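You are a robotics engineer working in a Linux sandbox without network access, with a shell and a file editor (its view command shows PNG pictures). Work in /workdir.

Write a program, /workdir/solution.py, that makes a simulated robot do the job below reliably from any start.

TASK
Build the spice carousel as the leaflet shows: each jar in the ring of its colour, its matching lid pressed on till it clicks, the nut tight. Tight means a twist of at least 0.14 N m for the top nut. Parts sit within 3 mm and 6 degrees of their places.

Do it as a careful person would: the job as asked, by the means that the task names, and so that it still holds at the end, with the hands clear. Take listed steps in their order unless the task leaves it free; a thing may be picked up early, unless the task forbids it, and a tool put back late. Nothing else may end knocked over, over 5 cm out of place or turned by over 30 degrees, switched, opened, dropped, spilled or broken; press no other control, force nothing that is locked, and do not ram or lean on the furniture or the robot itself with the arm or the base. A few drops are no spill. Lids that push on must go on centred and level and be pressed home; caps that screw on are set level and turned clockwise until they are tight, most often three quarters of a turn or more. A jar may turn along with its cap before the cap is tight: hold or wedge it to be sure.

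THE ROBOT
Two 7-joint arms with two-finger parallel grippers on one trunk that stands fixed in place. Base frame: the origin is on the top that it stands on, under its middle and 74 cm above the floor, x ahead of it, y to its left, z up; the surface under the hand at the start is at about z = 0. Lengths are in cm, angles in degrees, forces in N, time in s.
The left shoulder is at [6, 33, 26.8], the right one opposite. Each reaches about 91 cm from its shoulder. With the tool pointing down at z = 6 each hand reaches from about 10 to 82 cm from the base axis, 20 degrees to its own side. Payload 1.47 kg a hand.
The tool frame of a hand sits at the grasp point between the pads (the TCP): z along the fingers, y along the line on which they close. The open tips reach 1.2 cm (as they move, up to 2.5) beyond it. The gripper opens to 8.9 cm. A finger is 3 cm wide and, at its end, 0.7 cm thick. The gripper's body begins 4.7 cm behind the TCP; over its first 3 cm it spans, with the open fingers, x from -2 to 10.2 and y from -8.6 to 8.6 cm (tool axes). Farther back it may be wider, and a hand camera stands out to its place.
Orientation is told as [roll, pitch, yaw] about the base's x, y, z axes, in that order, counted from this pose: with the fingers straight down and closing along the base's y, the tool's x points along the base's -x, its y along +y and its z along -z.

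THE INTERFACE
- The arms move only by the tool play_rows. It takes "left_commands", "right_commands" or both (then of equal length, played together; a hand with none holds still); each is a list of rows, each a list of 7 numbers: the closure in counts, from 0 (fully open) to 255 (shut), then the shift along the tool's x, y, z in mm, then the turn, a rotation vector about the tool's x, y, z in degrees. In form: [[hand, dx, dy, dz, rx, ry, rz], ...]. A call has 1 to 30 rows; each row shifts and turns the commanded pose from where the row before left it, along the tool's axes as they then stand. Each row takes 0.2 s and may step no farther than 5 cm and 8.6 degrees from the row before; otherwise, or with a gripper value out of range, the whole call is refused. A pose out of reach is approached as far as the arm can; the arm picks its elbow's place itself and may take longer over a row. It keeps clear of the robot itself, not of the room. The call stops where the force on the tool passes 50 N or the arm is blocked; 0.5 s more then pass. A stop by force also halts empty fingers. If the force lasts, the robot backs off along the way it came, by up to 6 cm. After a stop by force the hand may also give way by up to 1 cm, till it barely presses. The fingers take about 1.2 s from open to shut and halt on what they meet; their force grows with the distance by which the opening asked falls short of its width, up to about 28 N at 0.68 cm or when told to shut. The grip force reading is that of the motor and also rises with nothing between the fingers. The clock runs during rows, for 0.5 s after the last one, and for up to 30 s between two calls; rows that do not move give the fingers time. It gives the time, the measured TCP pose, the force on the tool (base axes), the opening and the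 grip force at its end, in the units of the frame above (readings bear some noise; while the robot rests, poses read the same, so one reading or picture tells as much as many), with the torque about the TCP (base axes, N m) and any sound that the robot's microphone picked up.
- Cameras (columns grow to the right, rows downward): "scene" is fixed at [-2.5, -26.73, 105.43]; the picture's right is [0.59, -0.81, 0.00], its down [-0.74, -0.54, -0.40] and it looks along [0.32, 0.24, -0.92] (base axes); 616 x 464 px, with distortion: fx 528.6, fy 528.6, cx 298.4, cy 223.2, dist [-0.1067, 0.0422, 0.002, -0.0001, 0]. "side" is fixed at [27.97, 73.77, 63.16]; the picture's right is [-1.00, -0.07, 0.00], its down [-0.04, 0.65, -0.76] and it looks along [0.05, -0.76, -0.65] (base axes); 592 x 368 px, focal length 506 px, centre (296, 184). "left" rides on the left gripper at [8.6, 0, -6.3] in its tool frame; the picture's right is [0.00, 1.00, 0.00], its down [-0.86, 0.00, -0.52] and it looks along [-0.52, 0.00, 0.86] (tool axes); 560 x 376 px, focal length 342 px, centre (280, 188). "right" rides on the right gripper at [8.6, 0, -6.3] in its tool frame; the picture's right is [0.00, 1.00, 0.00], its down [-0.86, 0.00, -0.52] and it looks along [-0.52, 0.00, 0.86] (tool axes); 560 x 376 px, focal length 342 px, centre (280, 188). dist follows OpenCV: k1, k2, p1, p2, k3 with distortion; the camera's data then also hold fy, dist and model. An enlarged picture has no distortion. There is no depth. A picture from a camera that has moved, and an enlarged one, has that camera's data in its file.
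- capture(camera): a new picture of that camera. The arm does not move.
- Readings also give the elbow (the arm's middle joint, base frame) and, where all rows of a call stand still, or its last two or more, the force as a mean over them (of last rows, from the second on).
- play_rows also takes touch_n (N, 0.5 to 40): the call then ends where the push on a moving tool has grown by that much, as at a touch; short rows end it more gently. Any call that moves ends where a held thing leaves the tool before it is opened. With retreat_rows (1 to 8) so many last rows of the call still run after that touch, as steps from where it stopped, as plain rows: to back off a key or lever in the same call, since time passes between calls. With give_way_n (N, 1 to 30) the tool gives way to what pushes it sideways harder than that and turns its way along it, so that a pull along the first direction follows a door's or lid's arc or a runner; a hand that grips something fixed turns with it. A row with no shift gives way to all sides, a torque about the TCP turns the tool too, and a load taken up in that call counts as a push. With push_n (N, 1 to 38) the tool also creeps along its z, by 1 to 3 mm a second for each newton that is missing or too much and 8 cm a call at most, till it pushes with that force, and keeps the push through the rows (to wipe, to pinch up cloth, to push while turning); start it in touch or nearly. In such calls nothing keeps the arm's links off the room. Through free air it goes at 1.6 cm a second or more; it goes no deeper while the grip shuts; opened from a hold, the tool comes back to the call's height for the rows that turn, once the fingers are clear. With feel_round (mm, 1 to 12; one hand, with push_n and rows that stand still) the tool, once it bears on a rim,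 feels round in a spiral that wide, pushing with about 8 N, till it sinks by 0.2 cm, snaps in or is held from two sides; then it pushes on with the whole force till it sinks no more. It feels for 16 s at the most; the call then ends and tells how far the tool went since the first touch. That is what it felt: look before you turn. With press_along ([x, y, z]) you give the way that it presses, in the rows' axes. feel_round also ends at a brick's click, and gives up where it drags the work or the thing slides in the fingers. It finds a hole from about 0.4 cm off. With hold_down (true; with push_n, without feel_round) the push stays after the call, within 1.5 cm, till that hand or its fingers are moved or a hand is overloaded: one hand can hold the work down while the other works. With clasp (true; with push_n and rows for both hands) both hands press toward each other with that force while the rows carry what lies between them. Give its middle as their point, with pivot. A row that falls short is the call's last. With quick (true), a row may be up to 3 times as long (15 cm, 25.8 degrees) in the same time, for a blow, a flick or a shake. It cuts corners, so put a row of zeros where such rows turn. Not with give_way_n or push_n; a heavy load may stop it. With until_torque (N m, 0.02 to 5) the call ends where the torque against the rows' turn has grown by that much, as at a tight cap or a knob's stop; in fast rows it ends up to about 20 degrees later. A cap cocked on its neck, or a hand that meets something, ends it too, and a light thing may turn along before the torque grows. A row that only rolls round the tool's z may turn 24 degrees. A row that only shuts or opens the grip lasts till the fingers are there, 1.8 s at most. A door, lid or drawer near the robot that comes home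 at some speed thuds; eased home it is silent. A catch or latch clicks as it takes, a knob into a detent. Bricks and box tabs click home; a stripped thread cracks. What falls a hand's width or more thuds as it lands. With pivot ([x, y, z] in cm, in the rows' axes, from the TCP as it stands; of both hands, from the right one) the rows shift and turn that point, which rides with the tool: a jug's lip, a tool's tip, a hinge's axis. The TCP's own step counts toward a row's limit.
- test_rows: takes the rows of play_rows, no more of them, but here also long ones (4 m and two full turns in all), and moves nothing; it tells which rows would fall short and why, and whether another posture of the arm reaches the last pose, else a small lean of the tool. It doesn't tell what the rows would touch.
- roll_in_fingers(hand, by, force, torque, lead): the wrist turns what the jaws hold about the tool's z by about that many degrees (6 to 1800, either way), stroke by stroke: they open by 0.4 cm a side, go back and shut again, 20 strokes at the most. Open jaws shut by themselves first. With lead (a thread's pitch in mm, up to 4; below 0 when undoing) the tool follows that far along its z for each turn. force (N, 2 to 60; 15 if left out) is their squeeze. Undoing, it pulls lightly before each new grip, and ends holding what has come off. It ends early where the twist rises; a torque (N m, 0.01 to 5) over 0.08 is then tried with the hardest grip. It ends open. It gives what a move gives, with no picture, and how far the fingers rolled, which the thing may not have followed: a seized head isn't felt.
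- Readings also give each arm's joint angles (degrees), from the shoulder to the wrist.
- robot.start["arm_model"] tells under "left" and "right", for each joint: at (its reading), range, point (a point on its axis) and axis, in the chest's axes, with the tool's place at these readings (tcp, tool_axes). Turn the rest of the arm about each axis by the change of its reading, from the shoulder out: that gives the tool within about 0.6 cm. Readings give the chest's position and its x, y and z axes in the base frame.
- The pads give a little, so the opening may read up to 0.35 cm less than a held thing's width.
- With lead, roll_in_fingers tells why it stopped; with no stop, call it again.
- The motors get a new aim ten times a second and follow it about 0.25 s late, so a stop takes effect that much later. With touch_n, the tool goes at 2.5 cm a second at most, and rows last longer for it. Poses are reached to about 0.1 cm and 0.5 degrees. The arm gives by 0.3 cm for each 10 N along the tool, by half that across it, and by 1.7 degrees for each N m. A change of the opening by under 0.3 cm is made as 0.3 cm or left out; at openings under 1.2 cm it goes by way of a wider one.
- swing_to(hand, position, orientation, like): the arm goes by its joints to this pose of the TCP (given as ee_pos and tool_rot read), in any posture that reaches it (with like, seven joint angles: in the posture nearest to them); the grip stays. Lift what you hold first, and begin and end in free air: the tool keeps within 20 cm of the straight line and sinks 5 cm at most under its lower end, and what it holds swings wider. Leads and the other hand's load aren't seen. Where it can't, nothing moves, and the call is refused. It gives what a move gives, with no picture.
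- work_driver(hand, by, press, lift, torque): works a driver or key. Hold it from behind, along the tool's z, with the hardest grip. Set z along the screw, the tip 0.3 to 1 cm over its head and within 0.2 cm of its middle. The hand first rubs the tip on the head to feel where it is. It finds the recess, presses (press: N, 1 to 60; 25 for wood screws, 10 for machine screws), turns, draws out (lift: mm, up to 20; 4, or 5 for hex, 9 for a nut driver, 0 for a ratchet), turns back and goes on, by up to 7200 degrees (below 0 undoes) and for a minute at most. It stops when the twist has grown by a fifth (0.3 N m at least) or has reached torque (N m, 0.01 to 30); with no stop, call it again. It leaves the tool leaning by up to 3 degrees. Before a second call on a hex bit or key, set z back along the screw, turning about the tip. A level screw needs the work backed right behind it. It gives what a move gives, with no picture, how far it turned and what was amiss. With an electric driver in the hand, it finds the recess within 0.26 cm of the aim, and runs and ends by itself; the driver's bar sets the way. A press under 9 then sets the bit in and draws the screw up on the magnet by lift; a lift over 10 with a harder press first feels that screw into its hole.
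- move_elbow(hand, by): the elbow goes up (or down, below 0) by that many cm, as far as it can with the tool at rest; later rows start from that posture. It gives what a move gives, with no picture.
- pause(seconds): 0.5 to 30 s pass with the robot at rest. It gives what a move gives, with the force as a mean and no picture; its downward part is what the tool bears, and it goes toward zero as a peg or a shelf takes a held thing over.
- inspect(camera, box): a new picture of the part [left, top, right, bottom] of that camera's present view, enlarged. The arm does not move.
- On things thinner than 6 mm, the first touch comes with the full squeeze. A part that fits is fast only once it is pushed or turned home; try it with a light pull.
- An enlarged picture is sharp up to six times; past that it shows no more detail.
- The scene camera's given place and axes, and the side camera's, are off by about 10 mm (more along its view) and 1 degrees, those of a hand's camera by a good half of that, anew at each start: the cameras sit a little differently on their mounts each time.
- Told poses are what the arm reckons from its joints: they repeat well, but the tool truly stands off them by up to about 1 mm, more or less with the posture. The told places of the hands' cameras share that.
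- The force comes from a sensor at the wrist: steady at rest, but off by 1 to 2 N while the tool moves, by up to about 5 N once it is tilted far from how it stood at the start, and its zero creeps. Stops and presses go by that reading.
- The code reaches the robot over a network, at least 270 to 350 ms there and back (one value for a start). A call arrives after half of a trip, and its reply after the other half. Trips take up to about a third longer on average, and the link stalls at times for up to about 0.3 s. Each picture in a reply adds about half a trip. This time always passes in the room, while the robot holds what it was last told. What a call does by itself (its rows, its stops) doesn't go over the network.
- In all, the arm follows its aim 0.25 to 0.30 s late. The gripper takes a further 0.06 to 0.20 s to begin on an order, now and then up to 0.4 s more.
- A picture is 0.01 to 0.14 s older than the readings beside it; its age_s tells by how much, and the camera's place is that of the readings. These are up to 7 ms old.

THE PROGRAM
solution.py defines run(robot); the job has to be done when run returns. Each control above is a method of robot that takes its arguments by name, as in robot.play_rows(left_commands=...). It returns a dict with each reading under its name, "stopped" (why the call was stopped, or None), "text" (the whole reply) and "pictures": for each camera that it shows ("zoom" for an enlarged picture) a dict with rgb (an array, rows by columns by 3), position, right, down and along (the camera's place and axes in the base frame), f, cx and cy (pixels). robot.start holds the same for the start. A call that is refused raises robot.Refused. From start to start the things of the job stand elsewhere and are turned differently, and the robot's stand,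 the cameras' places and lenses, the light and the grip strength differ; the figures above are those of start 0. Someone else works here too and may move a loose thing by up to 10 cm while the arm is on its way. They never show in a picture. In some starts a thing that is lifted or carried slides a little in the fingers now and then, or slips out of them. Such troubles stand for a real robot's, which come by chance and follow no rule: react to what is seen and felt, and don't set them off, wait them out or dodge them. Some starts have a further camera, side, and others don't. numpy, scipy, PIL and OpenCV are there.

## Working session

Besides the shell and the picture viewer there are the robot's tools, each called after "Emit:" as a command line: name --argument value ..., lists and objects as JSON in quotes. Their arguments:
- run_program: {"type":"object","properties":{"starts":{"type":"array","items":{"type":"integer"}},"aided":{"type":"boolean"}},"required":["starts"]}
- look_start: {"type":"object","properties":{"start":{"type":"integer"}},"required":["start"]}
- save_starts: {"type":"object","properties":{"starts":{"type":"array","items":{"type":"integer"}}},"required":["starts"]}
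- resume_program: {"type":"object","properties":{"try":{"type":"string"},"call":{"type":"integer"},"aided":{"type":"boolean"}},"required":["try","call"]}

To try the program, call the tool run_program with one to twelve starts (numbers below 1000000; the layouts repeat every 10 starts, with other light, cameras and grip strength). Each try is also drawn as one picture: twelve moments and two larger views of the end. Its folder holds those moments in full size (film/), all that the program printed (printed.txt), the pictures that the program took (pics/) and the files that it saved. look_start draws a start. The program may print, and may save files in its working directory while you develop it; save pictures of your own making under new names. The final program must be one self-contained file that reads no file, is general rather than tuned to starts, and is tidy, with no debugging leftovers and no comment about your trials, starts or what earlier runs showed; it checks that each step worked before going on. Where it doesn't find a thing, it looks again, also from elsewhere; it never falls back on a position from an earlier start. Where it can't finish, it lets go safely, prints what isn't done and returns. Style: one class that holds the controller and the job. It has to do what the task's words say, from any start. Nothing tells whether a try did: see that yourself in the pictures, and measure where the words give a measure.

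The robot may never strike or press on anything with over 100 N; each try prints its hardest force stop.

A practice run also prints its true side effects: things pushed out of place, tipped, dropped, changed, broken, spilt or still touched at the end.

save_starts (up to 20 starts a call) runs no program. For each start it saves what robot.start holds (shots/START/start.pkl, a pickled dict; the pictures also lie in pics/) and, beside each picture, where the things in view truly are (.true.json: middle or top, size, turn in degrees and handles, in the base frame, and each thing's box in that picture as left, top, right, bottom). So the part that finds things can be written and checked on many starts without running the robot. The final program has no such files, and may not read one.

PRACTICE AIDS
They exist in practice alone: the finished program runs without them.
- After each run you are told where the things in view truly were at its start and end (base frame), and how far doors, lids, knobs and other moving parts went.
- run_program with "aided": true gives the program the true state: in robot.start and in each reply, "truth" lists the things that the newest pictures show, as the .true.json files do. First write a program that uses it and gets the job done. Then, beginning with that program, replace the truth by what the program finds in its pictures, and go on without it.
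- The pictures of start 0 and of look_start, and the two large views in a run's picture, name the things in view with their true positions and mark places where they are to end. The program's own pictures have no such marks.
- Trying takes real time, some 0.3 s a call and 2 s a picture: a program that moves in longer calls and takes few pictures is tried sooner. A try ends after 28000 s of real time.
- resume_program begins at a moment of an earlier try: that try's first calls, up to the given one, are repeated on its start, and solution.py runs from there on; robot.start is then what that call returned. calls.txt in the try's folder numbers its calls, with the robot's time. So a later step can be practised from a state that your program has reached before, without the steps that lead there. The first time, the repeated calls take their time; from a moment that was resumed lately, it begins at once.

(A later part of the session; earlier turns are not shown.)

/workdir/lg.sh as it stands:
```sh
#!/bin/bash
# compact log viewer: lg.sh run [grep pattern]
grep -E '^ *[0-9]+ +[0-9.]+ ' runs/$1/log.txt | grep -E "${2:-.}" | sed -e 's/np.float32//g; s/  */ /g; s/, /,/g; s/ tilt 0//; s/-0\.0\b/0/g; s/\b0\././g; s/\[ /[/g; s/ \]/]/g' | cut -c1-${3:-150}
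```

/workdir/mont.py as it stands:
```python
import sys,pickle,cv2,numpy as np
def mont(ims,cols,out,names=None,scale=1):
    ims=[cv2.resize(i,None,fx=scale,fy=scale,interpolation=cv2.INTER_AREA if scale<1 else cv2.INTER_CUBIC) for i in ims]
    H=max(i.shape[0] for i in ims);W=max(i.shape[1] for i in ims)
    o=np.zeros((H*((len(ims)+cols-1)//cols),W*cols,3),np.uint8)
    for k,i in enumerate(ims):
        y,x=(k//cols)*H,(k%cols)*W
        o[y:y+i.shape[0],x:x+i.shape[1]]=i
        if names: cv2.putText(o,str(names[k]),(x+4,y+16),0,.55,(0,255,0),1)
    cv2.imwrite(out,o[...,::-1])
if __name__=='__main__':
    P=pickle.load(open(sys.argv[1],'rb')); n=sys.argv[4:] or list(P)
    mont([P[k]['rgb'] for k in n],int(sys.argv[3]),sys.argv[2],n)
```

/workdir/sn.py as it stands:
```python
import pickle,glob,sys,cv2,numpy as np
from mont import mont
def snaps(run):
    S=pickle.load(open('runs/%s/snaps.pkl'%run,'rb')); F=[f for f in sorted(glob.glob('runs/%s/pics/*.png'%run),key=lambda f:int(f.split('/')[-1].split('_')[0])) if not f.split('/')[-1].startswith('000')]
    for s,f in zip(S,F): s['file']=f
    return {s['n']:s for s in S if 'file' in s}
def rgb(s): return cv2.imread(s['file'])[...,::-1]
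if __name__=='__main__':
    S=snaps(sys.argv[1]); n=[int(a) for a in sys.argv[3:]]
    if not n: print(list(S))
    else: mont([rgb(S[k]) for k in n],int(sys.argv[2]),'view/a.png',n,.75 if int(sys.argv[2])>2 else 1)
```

```bash
cd /workdir; cmp solution.py final_a.py && echo clean; ./lg.sh 033_start11094 . 150 | sed -n '/PICK washer/,/PICK nut/p' | grep -vE ' sight |strokes|stopped in row' | cut -c1-150 | head -64
```

```text
clean
 42 88.2 PICK washer right washer None -34 -143 rise .0 cost 4.0 [23.09 -33.96 .45]
 54 116.1 BRING washer -34 -99 [46.29 -13.59 1.8]
 56 119.9 held washer m .99 off [1.18 .07 2.52] d [.09 .07 -.18] lean [-.2,.4] op 5.21 err [.03,.13,.11]
 56 119.9 carousel foot m .96 [46.44 -13.5 .] d [.15 .09 -.] lean [0,.0] yaw 0 err [.04,-.1,-.05] 
 58 122.3 held washer m .98 off [1.15 .09 2.44] d [-.03 .02 -.08] lean [-.2,-.2] op 5.21 err [.09,.17,.13]
 58 122.3 carousel foot m .92 [46.44 -13.53 .] d [-. -.03 .] lean [0,.0] yaw 0 err [.04,-.13,-.05] 
 61 129.1 lower True [46.44 -13.42 15.37] [.2 1.8 .3]
 62 142.0 feel [46.44 -13.37 7.44]
 63 145.3 lower True [46.41 -13.36 2.27] [.4 2.7 .4]
 70 154.8 carousel foot m .69 [46.27 -13.53 .03] d [-.17 -. .03] lean [.0,0] yaw .0 err [-.13,-.13,-.02] 
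 73 158.6 carousel foot m .76 [46.26 -13.54 .04] d [-.01 -.01 .02] lean [.0,0] yaw -.1 err [-.14,-.15,-.01] 
 74 158.6 PICK turntable right turntable None -33 -213 rise .0 cost 1.1 [39.9 -37.65 .48]
 84 179.6 BRING turntable -33 -244 [46.27 -13.55 2.8]
 86 186.2 held turntable m .78 off [1.33 .2 3.81] d [.02 .21 -.03] lean [.1,-.1] op 3.15 err [-.19,-.14,.09]
 88 189.2 held turntable m .80 off [1.31 .21 3.76] d [-.02 .01 -.05] lean [.1,-.1] op 3.15 err [-.2,-.14,.13]
 91 198.2 lower True [46.21 -13.6 14.31] [-.8 -.5 -.5]
 92 211.0 feel [46.23 -13.6 6.3]
 93 212.5 lower True [46.18 -13.6 5.72] [-2.8 -.7 -.5]
 94 214.3 lower True [46.18 -13.6 4.73] [-3.5 -1.2 .3]
 95 216.1 lower True [46.17 -13.57 3.64] [-4. -1.3 1.4]
 96 217.5 lower True [46.17 -13.59 3.59] [-4. -1.1 1.2]
 97 218.9 lower True [46.18 -13.61 3.6] [-4.6 -1.7 2.4]
 98 220.5 lower True [46.18 -13.61 3.58] [-4.7 -1. 2.]
 99 222.0 lower True [46.19 -13.59 3.48] [-3.8 -1.4 1.2]
 99 222.0 TROUBLE the turntable would not go into its place
 102 229.7 spot [39.91 -37.66 .55] -33 -228 cost 10.1
 105 239.4 held turntable m .57 off [1.25 .32 3.72] d [-.06 .11 -.04] lean [.1,-.6] op 3.15 err [-.23,-.22,.1]
 113 260.6 carousel foot m .66 [46.26 -13.55 .03] d [. -.01 -.02] lean [.0,0] yaw .0 err [-.14,-.15,-.02] 
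 116 264.4 carousel foot m .73 [46.26 -13.54 .08] d [-. .02 .06] lean [.0,0] yaw -.1 err [-.14,-.14,.03] 
 124 272.9 PICK turntable right turntable None -33 -213 rise .0 cost 1.1 [39.93 -37.74 .55]
 134 295.4 BRING turntable -33 -244 [46.27 -13.54 2.8]
 136 302.0 held turntable m .76 off [1.4 .19 3.86] d [.02 .19 -.08] lean [.2,-.1] op 3.15 err [-.23,-.14,.12]
 138 305.0 held turntable m .77 off [1.36 .24 3.87] d [-.04 .05 .01] lean [.2,-.1] op 3.15 err [-.17,-.22,.16]
 141 313.0 lower True [46.23 -13.58 15.12] [-1.1 -.7 .1]
 142 325.9 feel [46.21 -13.59 7.08]
 143 328.4 lower True [46.19 -13.59 3.83] [-3.2 -1.2 1.2]
 144 329.8 lower True [46.14 -13.59 3.64] [-3.3 -1. 1.2]
 145 331.1 lower True [46.14 -13.58 3.63] [-4.4 -.9 2.2]
 146 332.5 lower True [46.12 -13.56 3.62] [-3.8 -1.1 2.8]
 147 333.9 lower True [46.13 -13.57 3.62] [-6.2 -1.2 4.3]
 148 335.5 lower True [46.12 -13.55 3.6] [-5.4 -1.5 3.7]
 149 337.0 lower True [46.18 -13.54 3.49] [-2.8 -.2 1.2]
 149 337.0 TROUBLE the turntable would not go into its place
 152 344.7 spot [40.1 -37.64 .55] -33 -228 cost 10.1
 155 354.0 held turntable m .55 off [1.33 .15 3.66] d [-.03 -.08 -.21] lean [.1,.1] op 3.13 err [-.09,-.17,.14] tilt 1
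 163 377.4 carousel foot m .66 [46.28 -13.52 .02] d [.02 .02 -.06] lean [.0,0] yaw .0 err [-.12,-.12,-.03] 
 166 381.1 carousel foot m .72 [46.26 -13.53 .05] d [-.01 -.01 .03] lean [.0,0] yaw -.1 err [-.13,-.14,.0] 
 174 389.6 PICK turntable right turntable None -33 -213 rise .0 cost 1.1 [40.17 -37.68 .55]
 184 410.6 BRING turntable -33 -244 [46.27 -13.54 2.8]
 186 417.2 held turntable m .79 off [1.33 .18 3.99] d [-.06 .19 -.02] lean [.6,-.2] op 3.15 err [-.2,-.13,.16]
 188 420.4 held turntable m .79 off [1.31 .2 3.95] d [-.02 .02 -.04] lean [.0,-.1] op 3.15 err [-.27,-.15,.14]
 191 428.5 lower True [46.22 -13.55 15.12] [-.8 -.7 .]
 192 441.4 feel [46.22 -13.56 7.15]
 193 443.3 lower True [46.22 -13.54 5.44] [-1. -.5 -.5]
 194 445.3 lower True [46.18 -13.53 3.67] [-3.1 -.7 1.]
 195 446.7 lower True [46.15 -13.55 3.6] [-4.5 -1.3 2.1]
 196 448.0 lower True [46.15 -13.56 3.59] [-3.6 -1.1 1.5]
 197 449.4 lower True [46.14 -13.58 3.56] [-4.3 -1.2 1.2]
 198 450.9 lower True [46.15 -13.57 3.55] [-4.8 -1.3 2.4]
 199 452.4 lower True [46.19 -13.58 3.44] [-3.1 -1.2 .8]
 199 452.4 TROUBLE the turntable would not go into its place
 202 460.1 spot [40.16 -37.67 .52] -33 -228 cost 10.1
 205 469.4 held turntable m .80 off [1.15 .2 3.79] d [-.16 -. -.16] lean [.2,-.2] op 3.15 err [-.11,-.2,.21]
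 213 487.5 carousel foot m .70 [46.29 -13.53 .02] d [.03 . -.03] lean [.0,0] yaw .0 err [-.11,-.13,-.03] 
```

```bash
cd /workdir && ./lg.sh 033_start11094 'lower|feel|TROUBLE|held (turn|sleeve)|PICK|WATCH' 120 | sed -n '/ 205 /,/PICK nut/p' | cut -c1-110; awk '$1>=91 && $1<=100' runs/033_start11094/moves.txt | cut -c1-175; python3 - <<'E'
from sn import *
S=snaps('033_start11094')
for n in (70,73,113,116):
    print(n,{k:(v['centre'],v['tilt']) for k,v in S[n]['truth'].items() if k in('washer','foot')})
ims=[cv2.resize(rgb(S[n])[90:290,180:380],None,fx=2,fy=2) for n in (70,73,113,116)]
mont(ims,4,'/tmp/p.png',[70,73,113,116])
E
```

```text
 205 469.4 held turntable m .80 off [1.15 .2 3.79] d [-.16 -. -.16] lean [.2,-.2] op 3.15 err [-.11,-.2,.21]
 224 499.8 PICK turntable right turntable None -33 -213 rise .0 cost 1.1 [40.09 -37.76 .52]
 236 527.7 held turntable m .77 off [1.31 .2 3.91] d [-.02 .2 -.04] lean [.3,-.2] op 3.15 err [-.21,-.18,.1]
 238 530.7 held turntable m .77 off [1.31 .23 3.91] d [-.01 .03 .] lean [-.3,-.1] op 3.15 err [-.21,-.16,.15] 
 241 538.6 lower True [46.27 -13.56 15.22] [-2.5 -1.1 .5]
 242 547.2 feel [46.24 -13.57 7.28]
 243 550.0 lower True [46.25 -13.57 3.56] [.8 -.8 .3]
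 244 551.3 lower True [46.25 -13.56 3.57] [.9 -.7 -.3]
 245 552.6 lower True [46.25 -13.57 3.56] [.7 -.7 -.5]
 246 554.0 lower True [46.25 -13.57 3.55] [.6 -1. -.4]
 247 555.4 lower True [46.25 -13.58 3.54] [.9 -1.8 -.9]
 248 557.0 lower True [46.21 -13.57 3.46] [1.5 -1.7 -.5]
 249 558.6 lower True [46.24 -13.59 3.29] [.8 -1.9 -1.]
 253 561.7 PICK sleeve right sleeve None -33 -188 rise .0 cost 1.2 [15.78 -34.37 .1]
 266 586.4 held sleeve m .94 off [3.26 .16 7.71] d [-.02 .16 .04] lean [-.3,-.5] op 2.56 err [-.23,-.07,.08] t
 268 588.4 held sleeve m .95 off [3.25 .15 7.59] d [-.01 -.02 -.12] lean [-.1,-.1] op 2.56 err [-.22,-.13,.13]
 271 596.7 lower False [46.16 -13.65 13.82] [. -.5 -.1]
 272 600.6 lower True [46.12 -13.61 7.52] [-.4 -.7 .6]
 273 601.9 lower True [46.16 -13.58 7.51] [-.4 -.7 .2]
 274 603.3 lower True [46.17 -13.57 7.5] [-.4 -.7 .2]
 275 604.7 lower True [46.17 -13.56 7.49] [-.4 -.5 .2]
 276 606.1 lower True [46.12 -13.53 7.49] [-.8 -.5 .8]
 277 607.7 lower True [46.11 -13.53 7.48] [-1. -.5 .7]
 278 609.3 lower True [46.12 -13.52 7.41] [-.9 .1 -.6]
 278 609.3 TROUBLE the sleeve would not go into its place
 284 623.9 held sleeve m .98 off [3.25 .17 7.38] d [-.01 .03 -.22] lean [-.1,.7] op 2.56 err [0,-.26,.24] tilt
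 303 652.4 PICK sleeve right sleeve None 0 -186 rise .0 cost .2 [17.49 -2.34 .]
 315 675.5 held sleeve m .96 off [.03 .1 8.04] d [.01 .09 -.13] lean [.5,-.4] op 2.52 err [-.03,-.13,.18] tilt
 317 677.7 held sleeve m .95 off [.03 .1 8.] d [.01 . -.04] lean [.3,0] op 2.52 err [-.03,-.17,.25]
 320 686.1 lower False [46.21 -13.62 13.98] [-.1 -.5 .2]
 321 690.0 lower True [46.22 -13.63 7.55] [.4 -.3 1.1]
 322 691.3 lower True [46.24 -13.63 7.54] [. -.5 .7]
 323 692.7 lower True [46.29 -13.6 7.53] [.6 1.3 .1]
 324 694.2 lower True [46.28 -13.62 7.54] [.9 .1 .3]
 325 695.7 lower True [46.29 -13.6 7.52] [1.3 -.3 -.2]
 326 697.3 lower True [46.32 -13.59 7.5] [1.9 .7 .1]
 327 699.0 lower True [46.32 -13.61 7.46] [2.3 .9 -.3]
 327 699.0 TROUBLE the sleeve would not go into its place
 333 713.3 held sleeve m .83 off [-.05 .09 7.58] d [-.08 -.01 -.41] lean [-.2,.3] op 2.52 err [-.02,-.17,.21] 
 352 741.5 PICK sleeve right sleeve None 0 -196 rise .0 cost .0 [23.59 -3.88 .]
 364 765.6 held sleeve m .94 off [-.07 .08 8.06] d [-.07 .09 -.11] lean [.3,-.5] op 2.6 err [-.09,-.12,.13] ti
 366 767.8 held sleeve m .88 off [.04 .13 8.07] d [.11 .05 .01] lean [.1,-.2] op 2.6 err [-.05,-.13,.25] tilt 
 369 776.4 lower False [46.17 -13.72 14.01] [-.3 -.5 .2]
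 370 780.3 lower True [46.28 -13.66 7.43] [-.3 -.6 1.3]
 371 781.6 lower True [46.3 -13.64 7.42] [. -.4 1.]
 372 783.0 lower True [46.31 -13.64 7.38] [-.2 -.3 .2]
 373 784.5 lower True [46.31 -13.66 7.32] [. -.4 .4]
 374 786.0 lower True [46.33 -13.71 7.29] [1.2 -1.9 -.3]
 378 788.9 PICK nut right nut None 0 -180 rise .0 cost .3 [24.06 -45.56 .49]
  91  198.2 play_rows right 23 {'touch_n': 4} [46.81, -14.32, 18.18] [0.3, -32.5, 115.9] F [-0.8, -0.5, -3.2] T [-0.01, -0.04, -0.04] op 3.15 28.1 J [9, 5, 1, 121, 34, 67, 57]
  92  211.0 play_rows right 3 {'push_n': 8, 'feel_round': 5, 'press_along': [0.537299608346824, -0.0044159671060049754, 0.8433798848116245]} [46.84, -14.32, 10.17] [0.5, -32.6
  93  212.5 play_rows right 10 {'touch_n': 4} [46.8, -14.32, 9.59] [0.5, -32.6, 115.9] F [-2.8, -0.7, -3.2] T [-0.01, 0.06, -0.02] op 3.15 28.4 J [9, 14, 2, 125, 38, 57, 50] [
  94  214.3 play_rows right 9 {'touch_n': 7} [46.79, -14.32, 8.6] [0.5, -32.6, 115.8] F [-3.5, -1.2, -2.4] T [0.07, 0.06, -0.04] op 3.15 27.8 J [9, 16, 2, 125, 38, 56, 49] ["s
  95  216.1 play_rows right 7 {'touch_n': 10} [46.77, -14.31, 7.51] [0.1, -32.7, 116.2] F [-4.0, -1.3, -1.3] T [0.04, -0.03, -0.06] op 3.15 28.1 J [9, 17, 2, 125, 39, 54, 48] 
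  96  217.5 play_rows right 5 {'touch_n': 13} [46.76, -14.34, 7.46] [-0.1, -32.8, 115.9] F [-4.0, -1.1, -1.5] T [0.0, -0.07, -0.09] op 3.15 28.2 J [9, 17, 2, 126, 40, 54, 47] 
  97  218.9 play_rows right 4 {'touch_n': 16} [46.77, -14.37, 7.47] [-0.1, -32.9, 116.1] F [-4.6, -1.7, -0.3] T [0.17, 0.08, -0.05] op 3.15 27.8 J [9, 17, 3, 126, 40, 54, 47] 
  98  220.5 play_rows right 5 {'touch_n': 19} [46.77, -14.38, 7.44] [-0.3, -33.1, 116.2] F [-4.7, -1.0, -0.7] T [0.0, -0.13, -0.12] op 3.15 28.0 J [9, 17, 3, 126, 40, 54, 47] 
  99  222.0 play_rows right 4 {'touch_n': 22} [46.78, -14.35, 7.35] [-0.2, -32.9, 116.2] F [-3.8, -1.4, -1.5] T [0.05, -0.07, -0.05] op 3.15 28.1 J [9, 17, 3, 126, 40, 54, 47]
 100  223.0 play_rows right 1 {} [46.81, -14.31, 7.73] [0.4, -32.5, 115.9] F [-2.2, -0.9, -4.0] T [0.03, 0.03, -0.04] op 3.15 27.6 J [9, 16, 2, 125, 39, 54, 48] []
70 {'foot': ([46.4, -13.4, 8.4], 0), 'washer': ([46.4, -13.5, 2.3], 0)}
73 {'foot': ([46.4, -13.4, 8.4], 0), 'washer': ([46.4, -13.5, 2.3], 0)}
113 {'foot': ([46.4, -13.4, 8.4], 0), 'washer': ([46.4, -13.5, 2.3], 0)}
116 {'foot': ([46.4, -13.4, 8.4], 0), 'washer': ([46.4, -13.5, 2.3], 0)}
```

View /tmp/p.png

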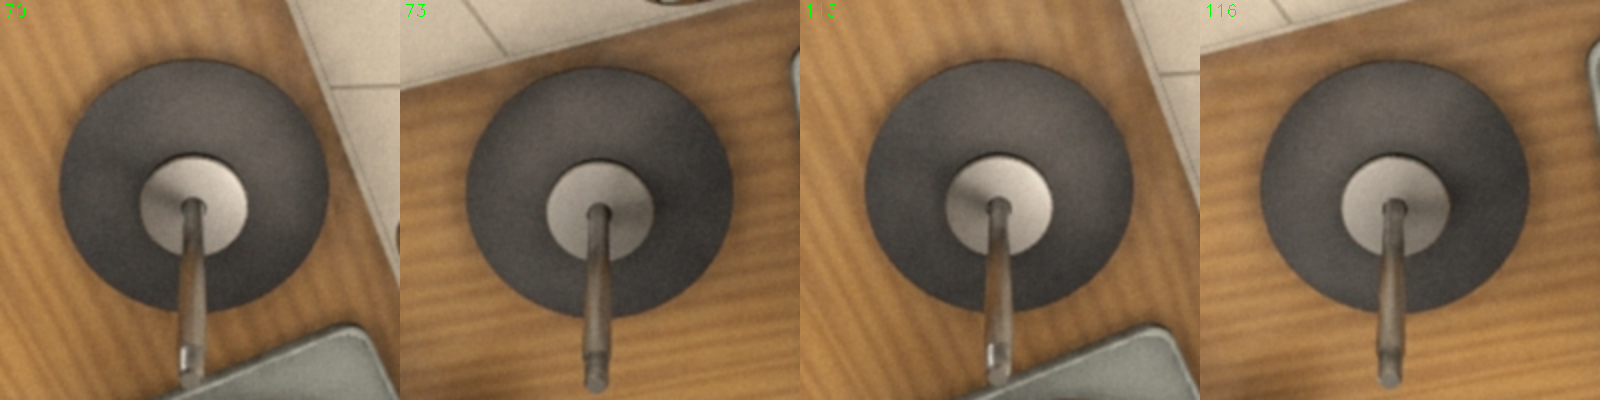

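```bash
cd /workdir && sed -n '/def survey/,/def lose/p' src/p4_job.py; sed -n '/def map_trays/,/def read_rings/p' src/p3_vision.py | tail -9; for r in runs/025_* runs/024_start5[0-9] runs/033_start11094; do echo -n "${r#runs/0} "; grep -m1 survey $r/log.txt | sed 's/.*leaflet//' | tr '\n' ' '; grep -m1 -E '^ *[0-9]+ +[0-9.]+ +foot ' $r/log.txt | sed 's/.*foot//; s/\].*/]/' | tr -s ' ' | tr '\n' ';'; done; echo; python3 - <<'E'
from sn import *
S=snaps('033_start11094'); k=[n for n in S if 249<n<300]; print(k)
mont([rgb(S[n]) for n in (k[0],k[-3],k[-2])],3,'/tmp/p.png',None,.9)
E
```

```text
    def survey(self):
        """Looks over the table with both hands, calibrates their cameras and takes stock."""
        views = []
        for hand, looks in SURVEY.items():
            self.use(hand)
            for look in looks:
                try:
                    self.travel(viewpoint(*look))
                except RuntimeError as trouble:
                    print('Looking from short of a viewpoint:', trouble)
                views.append(self.look())
        found = [found for view in views for kind in KINDS for found in self.detect(view, kind)]
        self.calibrate(found)
        self.things = {}
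        self.take_stock(found)
        self.leaflet = max([45.] + [t.pos[0] + girth(t) + .5 for t in self.things.values()])
        self.map_trays(views)
        for thing in self.things.values():
            thing.pos[2] = self.floor(thing.pos)
        self.fit(list(self.things.values()), (.19, .12, .1), calibrate=True)
        note('survey', self)  #D

    def lose(self, thing):
        grey, trays = cv2.morphologyEx(np.uint8(open_ground & (grey > 1)), cv2.MORPH_OPEN, np.ones((4, 4))), np.zeros_like(table)
        for contour in cv2.findContours(grey, cv2.RETR_EXTERNAL, cv2.CHAIN_APPROX_SIMPLE)[0]:
            if cv2.contourArea(cv2.convexHull(contour)) * MAP_CELL ** 2 > 250:
                box = cv2.boxPoints(cv2.minAreaRect(contour))
                cv2.fillConvexPoly(trays, cv2.convexHull(np.vstack([box, box + [2.5 / MAP_CELL, 0]]).round().astype(np.int32)), 1)
        trays[table > 0] = 0
        self.trays = MAP_CELL * (cv2.distanceTransform(trays, cv2.DIST_L2, 5) - cv2.distanceTransform(1 - trays, cv2.DIST_L2, 5))

    def read_rings(self):
25_start52  46.9  [ 36.17 -11.81 0. ];25_start55  51.8  [37.78 -8.54 0.01];25_start62  46.6  [ 36.19 -11.72 -0.01];25_start63  52.9  [39.28 -1.88 0.02];25_start64  51.9  [ 41.32 -14.34 0.02];25_start65  51.7  [37.79 -8.56 -0.03];25_start66  53.1  [ 41.8 -14.13 0.01];25_start67  53.1  [ 32.12 -10.21 0.01];25_start68  52.6  [ 34.75 -13.73 0.02];25_start69  52.4  [ 34.5 -13.15 -0. ];25_start70  53.1  [ 39.89 -11.83 0.01];25_start71  48.3  [ 34.92 -14.96 -0. ];24_start50  53.2  [ 39.84 -11.57 -0.02];24_start51  48.2  [ 34.86 -14.99 0.02];24_start52  46.9  [ 36.17 -11.81 -0. ];24_start53  52.3  [38.7 -1.7 -0. ];24_start54  51.8  [ 41.42 -14.34 0.03];24_start55  51.8  [37.77 -8.57 0.02];24_start56  53.1  [ 41.82 -14.12 -0. ];24_start57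  53.0  [ 32.15 -10.37 -0.01];24_start58  53.0  [ 34.87 -13.81 0.02];24_start59  52.4  [ 34.47 -13.31 0.02];33_start11094  51.8  [ 41.3 -14.45 0.02];
[252, 256, 259, 266, 268, 284, 292, 295, 299]
```

View /tmp/p.png

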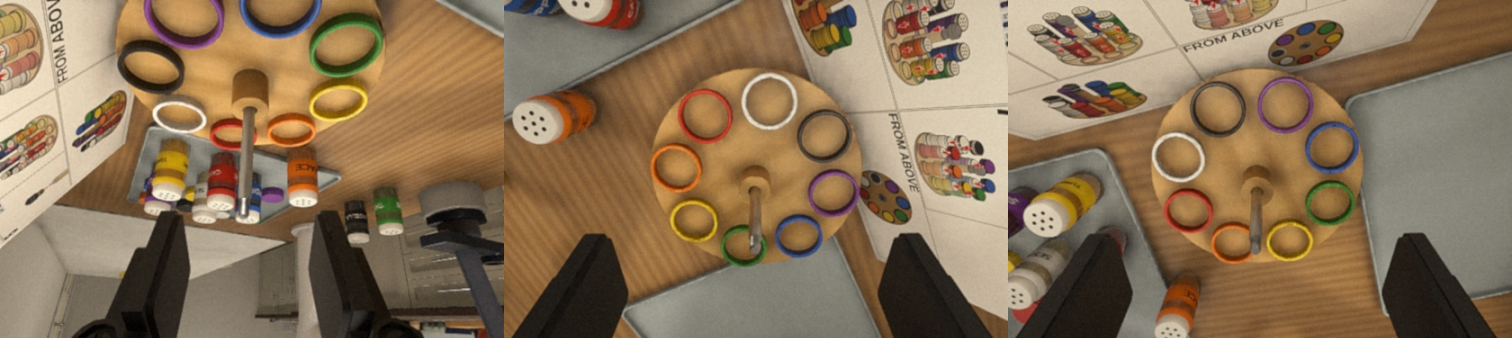

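```bash
cd /workdir && ls && wc -l src/*.py && cat src/p1_head.py
```

```text
build.py
cov.py
ctl.py
e1.py
e10.py
e11.py
e12.py
e13.py
e14.py
e15.py
e16.py
e17.py
e18.py
e2.py
e3.py
e4.py
e5.py
e6.py
e7.py
e8.py
e9.py
ed.py
final_a.py
geo.py
k0.npy
lg.sh
lint.py
m1.py
m2.py
mont.py
mv.sh
off.py
pics
pr.sh
probe.py
runs
shots
sn.py
solution.py
src
src_v1
src_v2
src_v3
src_v4
src_v5
src_v6
src_v7
src_v8
st.py
start0
t1.py
t10.py
t11.py
t12.py
t13.py
t14.py
t15.py
t16.py
t17.py
t18.py
t19.py
t2.py
t20.py
t21.py
t22.py
t23.py
t24.py
t25.py
t26.py
t27.py
t28.py
t3.py
t30.py
t31.py
t32.py
t33.py
t34.py
t35.py
t36.py
t37.py
t38.py
t39.py
t4.py
t40.py
t41.py
t42.py
t43.py
t44.py
t45.py
t5.py
t6.py
t7.py
t8.py
t9.py
t_nut.py
t_nut2.py
t_nut3.py
ts.py
view
    26 src/air.py
    49 src/collect.py
    59 src/dev.py
    28 src/drop.py
    16 src/exp.py
    28 src/fault.py
   256 src/p1_head.py
   228 src/p2_motion.py
   405 src/p3_vision.py
   583 src/p4_job.py
    25 src/reach.py
     6 src/upto_nut.py
   133 src/vis.py
  1842 total
"""Builds the spice carousel in the leaflet's order: washer, turntable, sleeve, nut, jars, lids.

Lengths are in cm and angles in degrees. A pose is [x, y, z, roll, tilt, yaw] of a TCP in the base frame;
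a thing's pos is the middle of its underside. Everything is found with the two hand cameras.
"""
from contextlib import suppress
from itertools import product
from types import SimpleNamespace as Record

import cv2
import numpy as np
from scipy.ndimage import maximum_filter
from scipy.optimize import linear_sum_assignment
from scipy.spatial.transform import Rotation

# The robot.
SIDE = {'left': 1, 'right': -1}
OTHER = {'left': 'right', 'right': 'left'}
SHOULDER = {'left': np.array([6., 33., 26.8]), 'right': np.array([6., -33., 26.8])}
LENS, GAZE = np.array([8.6, 0., -6.3]), np.array([-.516, 0., .857])
WIDEST = 8.88
# The stands of the shoulders and of the trunk, as upright cylinders (x, y, radius, bottom, top).
STANDS = [(6., y, radius, 0., top) for y in (-33., 33.) for radius, top in ((6.4, 1.2), (4.8, 22.))]
STANDS += [(0., 0., 5.1, 0., 5.8), (0., 0., 2.2, 0., 100.)] + [(x, 0., 3.2, 5.8, 10.3) for x in (-4.5, 0., 2.7, 5.3)]
UP = np.array([0., 0., 1.])
CRUISE = 22.5
WALL = -69.  # The table stands in a corner, with a wall to the right.
PARK = {'left': np.array([20., 55., 30., 0., 0., 60.]), 'right': np.array([30., -55., 30., 0., 0., -120.])}
CENTRE = {'left': np.array([32., 7., 32., 0., 0., 115.]), 'right': np.array([32., -7., 32., 0., 0., -115.])}
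POSTURE = [45, -15, 0, 115, 0, 80, 0]  # Joint angles at CENTRE, with the elbow up.
# Looks over the table: place looked at, distance, yaw and tilt.
SURVEY = {
    'left': [((32, 28), 46, 15, 20), ((27, 7), 46, 70, 20), ((14, 8), 46, 120, 10), ((16, 18), 44, 170, 10),
             ((31, 24), 46, 215, 20), ((37, 14), 34, 160, 0), ((38, 28), 46, 110, 20)],
    'right': [((36, -15), 44, -5, 20), ((28, -32), 46, -90, 20), ((18, -14), 46, -130, 10), ((21, -36), 42, -180, 10),
              ((32, -30), 44, -260, 15), ((38, -38), 33, -170, 0), ((37, -12), 34, -90, 5)],
}

# The parts. solids: (radius, bottom, top). rims: circles that show as edges, (radius, height, side), where
# side 1 is the half that faces the camera, -1 the other half and 0 both. face: the circle that is searched for.
SHAPES = {
    'foot': Record(solids=[(7., 0., 1.14), (.5, 1.8, 15.3), (.4, 15.3, 16.7)], face=(7., 1.14),
                   rims=[(7., 1.14, -1), (7., .29, 1)]),
    'washer': Record(solids=[(2.7, 0., 1.)], face=(2.66, .96),
                     rims=[(2.54, 1., 0), (2.62, .66, 1), (2.62, .33, 1), (2.6, .05, 1)]),
    'turntable': Record(solids=[(11.2, 0., .8), (1.6, .8, 4.)], face=(2.42, 1.8),
                        rims=[(11.16, .72, -1), (1.57, 3.87, 0), (.54, 3.92, 0)]),
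    'ring': Record(solids=[], rims=[(2.61, 1.8, -1), (2.56, .8, 1), (2.24, 1.8, 1), (2.3, .8, -1)]),
    'sleeve': Record(solids=[(1.3, 0., 8.45)], face=(1.28, 8.35), rims=[(1.28, 8.3, 0), (.54, 8.3, 0), (1.3, 0., 1)]),
    'nut': Record(solids=[(1.2, 0., 1.8), (1.72, 1.8, 3.3)], face=(1.72, 2.9),
                  rims=[(1.72, 3., 0), (1.72, 1.8, 1), (1.2, 0., 1)]),
    'jar': Record(solids=[(2.15, 0., 6.1), (2.05, 6.1, 6.9), (1.86, 6.9, 8.05)], face=(1.84, 8.),
                  rims=[(1.86, 7.94, -1), (1.8, 8.03, 1), (1.91, 6.93, 1), (2.15, 6.14, 1), (2.17, 5., 1), (2.17, 2.26, 1),
                        (2.1, .05, 1)]),
    'hole': Record(solids=[], rims=[(.18, 8.05, 0)]),
    'lid': Record(solids=[(2.25, 0., 1.6)], face=(2.23, 1.55), rims=[(2.22, 1.49, -1), (2.19, 0., 0), (1.87, 0., 0)]),
}
# How they are held: width between the pads, opening round it, height of the TCP over the underside, depth down the
# fingers at which the thing's axis crosses them, tilts of the tool and top speed (cm a row). The long rod has to
# pass beside the gripper, so the washer and the turntable are held aslant.
GRIPS = {
    'washer': Record(width=5.35, opening=6.4, height=2.4, lead=.9, tilts=(-34, -17, 0), step=3.),
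    'turntable': Record(width=3.15, opening=4.6, height=4.05, lead=1.84, tilts=(-33,), step=1.6),
    'sleeve': Record(width=2.55, opening=4., height=8.2, lead=1.17, tilts=(0, -20, -33), step=3.),
    'nut': Record(width=3.52, opening=5., height=3.3, lead=1.2, tilts=(0, -20, -33), step=3.),
    'jar': Record(width=4.23, opening=5.4, height=6.9, lead=1.2, tilts=(0, -20, -33), step=3.),
    'lid': Record(width=4.48, opening=5.8, height=2.55, lead=.9, tilts=(0, -20, -33), step=3.),
    # A part on its side is taken across or lengthwise, at one of some distances from its underside.
    'jar across': Record(width=4.23, opening=5.4, height=3.1, lead=1.2, tilts=(-30, 0, 57), at=(5.2, 2.8)),
    'sleeve across': Record(width=2.55, opening=4., height=2.3, lead=1.2, tilts=(-30, 0, 57), at=(5.5, 3.)),
    'lid across': Record(width=4.48, opening=5.8, height=3.2, lead=1.2, tilts=(-30, 0, 57), at=(2.,)),
    'jar lengthwise': Record(width=8.05, opening=WIDEST, height=2.4, lead=.3, tilts=(0, -20, -33, 45), at=(4.02,)),
    'sleeve lengthwise': Record(width=8.45, opening=WIDEST, height=1.6, lead=.3, tilts=(0, -20, -33, 45), at=(4.22,)),
}
# Where they go, as heights of the underside: for a last look, where it meets its guide, where it comes to rest, and home.
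# A part that stops within play of its rest is in.
SEATS = {
    'foot': Record(home=0.),
    'washer': Record(peek=18., entry=16.7, rest=1.8, home=1.8, play=2.9),
    'turntable': Record(peek=18., entry=16.7, rest=2.8, home=2.8, play=.5),
    'sleeve': Record(peek=18., entry=16.7, rest=6.8, home=6.8, play=.5),
    'nut': Record(peek=18., entry=16.7, rest=16.15, home=15.36, play=.3),
    'jar': Record(peek=6.6, entry=4.6, rest=3.6, home=3.6, play=.5),
    'lid': Record(peek=15.4, entry=11.65, rest=10.8, home=10.6, play=.4),
}
RING_PITCH, HOLE_PITCH = 8.3, .87
KINDS = ('turntable', 'foot', 'jar', 'nut', 'sleeve', 'washer', 'lid')  # the most telling first
# Hue, saturation and lightness (Lab) of the eight colours.
COLOURS = {'red': (37, 1., 45), 'orange': (56, .9, 55), 'yellow': (86, .75, 68), 'green': (134, .7, 45),
           'blue': (281, .55, 35), 'purple': (324, .7, 35), 'black': (70, .15, 28), 'white': (80, .15, 65)}
ORDER = ['washer', 'turntable', 'sleeve', 'nut'] + [f'{colour} {kind}' for kind in ('jar', 'lid') for colour in COLOURS]
GRID = .1
TRAY_FLOOR, TRAY_RIM = .4, 1.2
FLOOR = .25  # Things stand on the table or on a tray.
MAP_CORNER, MAP_CELL = np.array([-10., -70.]), .2


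def wrap(angle, period=360.):
    return (angle + period / 2) % period - period / 2


def unit(degrees):
    """Level unit vectors at these bearings."""
    a = np.radians(degrees)
    return np.stack([np.cos(a), np.sin(a), 0 * a], -1)


def turn(vector):
    return Rotation.from_rotvec(vector, degrees=True).as_matrix()


def ramp(value, zero, one):
    return np.clip((value - zero) / (one - zero), 0, 1)


def apart(a, b):
    """Distance as seen from above."""
    return np.linalg.norm(np.asarray(a)[..., :2] - np.asarray(b)[..., :2], axis=-1)


def bearing(origin, point):
    return np.degrees(np.arctan2(point[..., 1] - origin[1], point[..., 0] - origin[0]))


def axes_of(pose):
    return Rotation.from_euler('xyz', pose[..., 3:], degrees=True).as_matrix() @ np.diag([-1., 1., -1.])


def tip_depth(opening):
    """How far the fingertips reach beyond the TCP."""
    return np.sqrt(5.5 ** 2 - (opening / 2 - .9) ** 2) - 2.99


def gripper_points(opening):
    """Points all over the gripper, in the tool's axes."""
    half, tip = opening / 2, tip_depth(opening)
    boxes = [((-1.5, half, tip - 4), (1.5, half + .7, tip)), ((-.8, half, tip - 4.4), (.8, half + 1.4, tip - .5)),
             ((-1.3, half, tip - 6), (1.3, half + 3, tip - 4.4)), ((-1.3, half, -7.5), (1.3, half + 4.7, -4.2)),
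             ((-2, 0, -9), (2, 5.3, -4.7)), ((-3.4, 0, -15), (3.4, 5.3, -9)), ((-5.3, 0, -12), (-2.5, 2.5, -8.3)),
             ((7.6, 0, -9.4), (11.2, 1.6, -5.7)), ((3.5, 0, -12), (8, 1.2, -8.5)),
             ((-3.5, 0, -28), (3.5, 3.5, -15))]
    points = [p for low, high in boxes for p in product(*(np.linspace(a, b, int((b - a) / 1.6) + 2) for a, b in zip(low, high)))]
    return np.vstack([points, np.multiply(points, [1, -1, 1])])


def backed(pose, height):
    """A pose drawn back till the TCP is at a height: along the fingers, or more steeply where they lie flat."""
    along = axes_of(np.r_[pose[:4], np.clip(pose[4], -35, 35), pose[5]])[:, 2]
    return pose + np.r_[along * (height - pose[2]) / along[2], 0, 0, 0]


def grasp_pose(kind, pos, tilt, yaw):
    """The pose that holds a thing standing at pos. Beside a shoulder's stand, the fingers take less of it."""
    grip, sin, cos = GRIPS[kind], np.sin(np.radians(tilt)), np.cos(np.radians(tilt))
    height = max(grip.height, tip_depth(grip.width) * cos + 1.5 * abs(sin) + .1)
    shy = 1.4 * ramp(min(apart(pos, shoulder) for shoulder in SHOULDER.values()), 11., 9.8)
    return np.r_[pos + height * UP + (grip.lead + shy) * sin * unit(yaw), 0, tilt, yaw]


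def upright(thing):
    return thing.rot[2, 2] > .6


def lying(thing):
    return abs(thing.rot[2, 2]) <= .6


def length(thing):
    return SHAPES[thing.kind].solids[-1][2]


def girth(thing):
    return SHAPES[thing.kind].solids[0][0]


def footing(thing, at=None):
    """Where a thing stands or, if it lies on its side, the place under its axis at a distance from its underside."""
    if lying(thing):
        return thing.pos + (at or length(thing) / 2) * thing.rot[:, 2] - girth(thing) * UP
    return thing.pos if upright(thing) else thing.pos + length(thing) * thing.rot[:, 2]


def cylinders_of(thing):
    """A thing as upright cylinders (x, y, radius, bottom, top)."""
    if lying(thing):
        places = [footing(thing, at) for at in np.linspace(.2, .8, 5) * length(thing)]
        return [(x, y, girth(thing), z, z + 2 * girth(thing)) for x, y, z in places]
    x, y, z = footing(thing)
    return [(x, y, radius, z + bottom, z + top) for radius, bottom, top in SHAPES[thing.kind].solids]


def righting_tilt(axis):
    """The tilt of the tool that stands an axis upright, which is given in the tool's axes; None if there is none."""
    return np.degrees(np.arctan2(axis[0], -axis[2])) if abs(axis[1]) < .7 else None


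def rightable(axis):
    tilt = righting_tilt(axis)
    return tilt is not None and -50 < tilt < 78


def viewpoint(target, distance, yaw, tilt):
    """The pose whose camera looks at a place on the table."""
    pose = np.array([*target[:2], 0., 0., tilt, yaw])
    return pose - np.r_[axes_of(pose) @ (LENS + distance * GAZE), 0, 0, 0]


def project(view, points):
    q = (points - view.eye) @ view.axes
    return view.centre + view.f * q[..., :2] / np.maximum(q[..., 2:], .5)


def cast(view, pixel, height):
    """Where the ray through a pixel meets a level plane."""
    ray = view.axes @ np.r_[(pixel - view.centre) / view.f, 1.]
    return view.eye + ray * (height - view.eye[2]) / min(ray[2], -.01)


def sample(image, pixels):
    flat = pixels.reshape(-1, 2).astype(np.float32)
    values = cv2.remap(image, np.resize(flat, (len(flat) // 1000 + 1, 1000, 2)), None, cv2.INTER_LINEAR)
    return values.reshape((-1,) + image.shape[2:])[:len(flat)].reshape(pixels.shape[:-1] + image.shape[2:])


def hidden(points, eye, cylinders):
    """Which points the upright cylinders (x, y, radius, bottom, top) hide from the eye."""
    c = np.reshape(cylinders, (1, -1, 5))
    ray = (eye - points)[:, None]
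    rise = np.where(abs(ray[..., 2]) < 1e-6, 1e-6, ray[..., 2])
    first, last = np.sort([(c[..., 3] + .1 - points[:, 2:]) / rise, (c[..., 4] - .1 - points[:, 2:]) / rise], 0).clip(0, 1)
    off = c[..., :2] - points[:, None, :2]
    t = ((off * ray[..., :2]).sum(-1) / ((ray[..., :2] ** 2).sum(-1) + 1e-9)).clip(first, last)
    return ((last > first) & (apart(t[..., None] * ray, off) < c[..., 2] - .1)).any(1)


def hull(pos, rot, solid, margin):
    """Points that enclose a solid (radius, bottom, top) of a thing."""
    radius, bottom, top = solid
    circle = (radius + margin) * unit(np.arange(0, 360, 10))
    return pos + np.vstack([circle + (bottom - margin) * UP, circle + (top + margin) * UP]) @ rot.T


def saturation(lab):
    return np.hypot(lab[..., 1], lab[..., 2]) / (lab[..., 0] + 10)


def colour_gap(lab, colour):
    """How unlike a named colour Lab values are; below 1 is a match."""
    hue, depth, lightness = COLOURS[colour]
    if depth < .3:
        beyond = (lab[..., 0] - lightness) * (1 if colour == 'black' else -1)
        return np.hypot(np.maximum(saturation(lab) - depth, 0) / .3, np.maximum(beyond, 0) / 30)
    off = wrap(np.degrees(np.arctan2(lab[..., 2], lab[..., 1])) - hue)
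    return np.hypot(off / 22, np.maximum(depth - saturation(lab), 0) / (.65 * depth))
```

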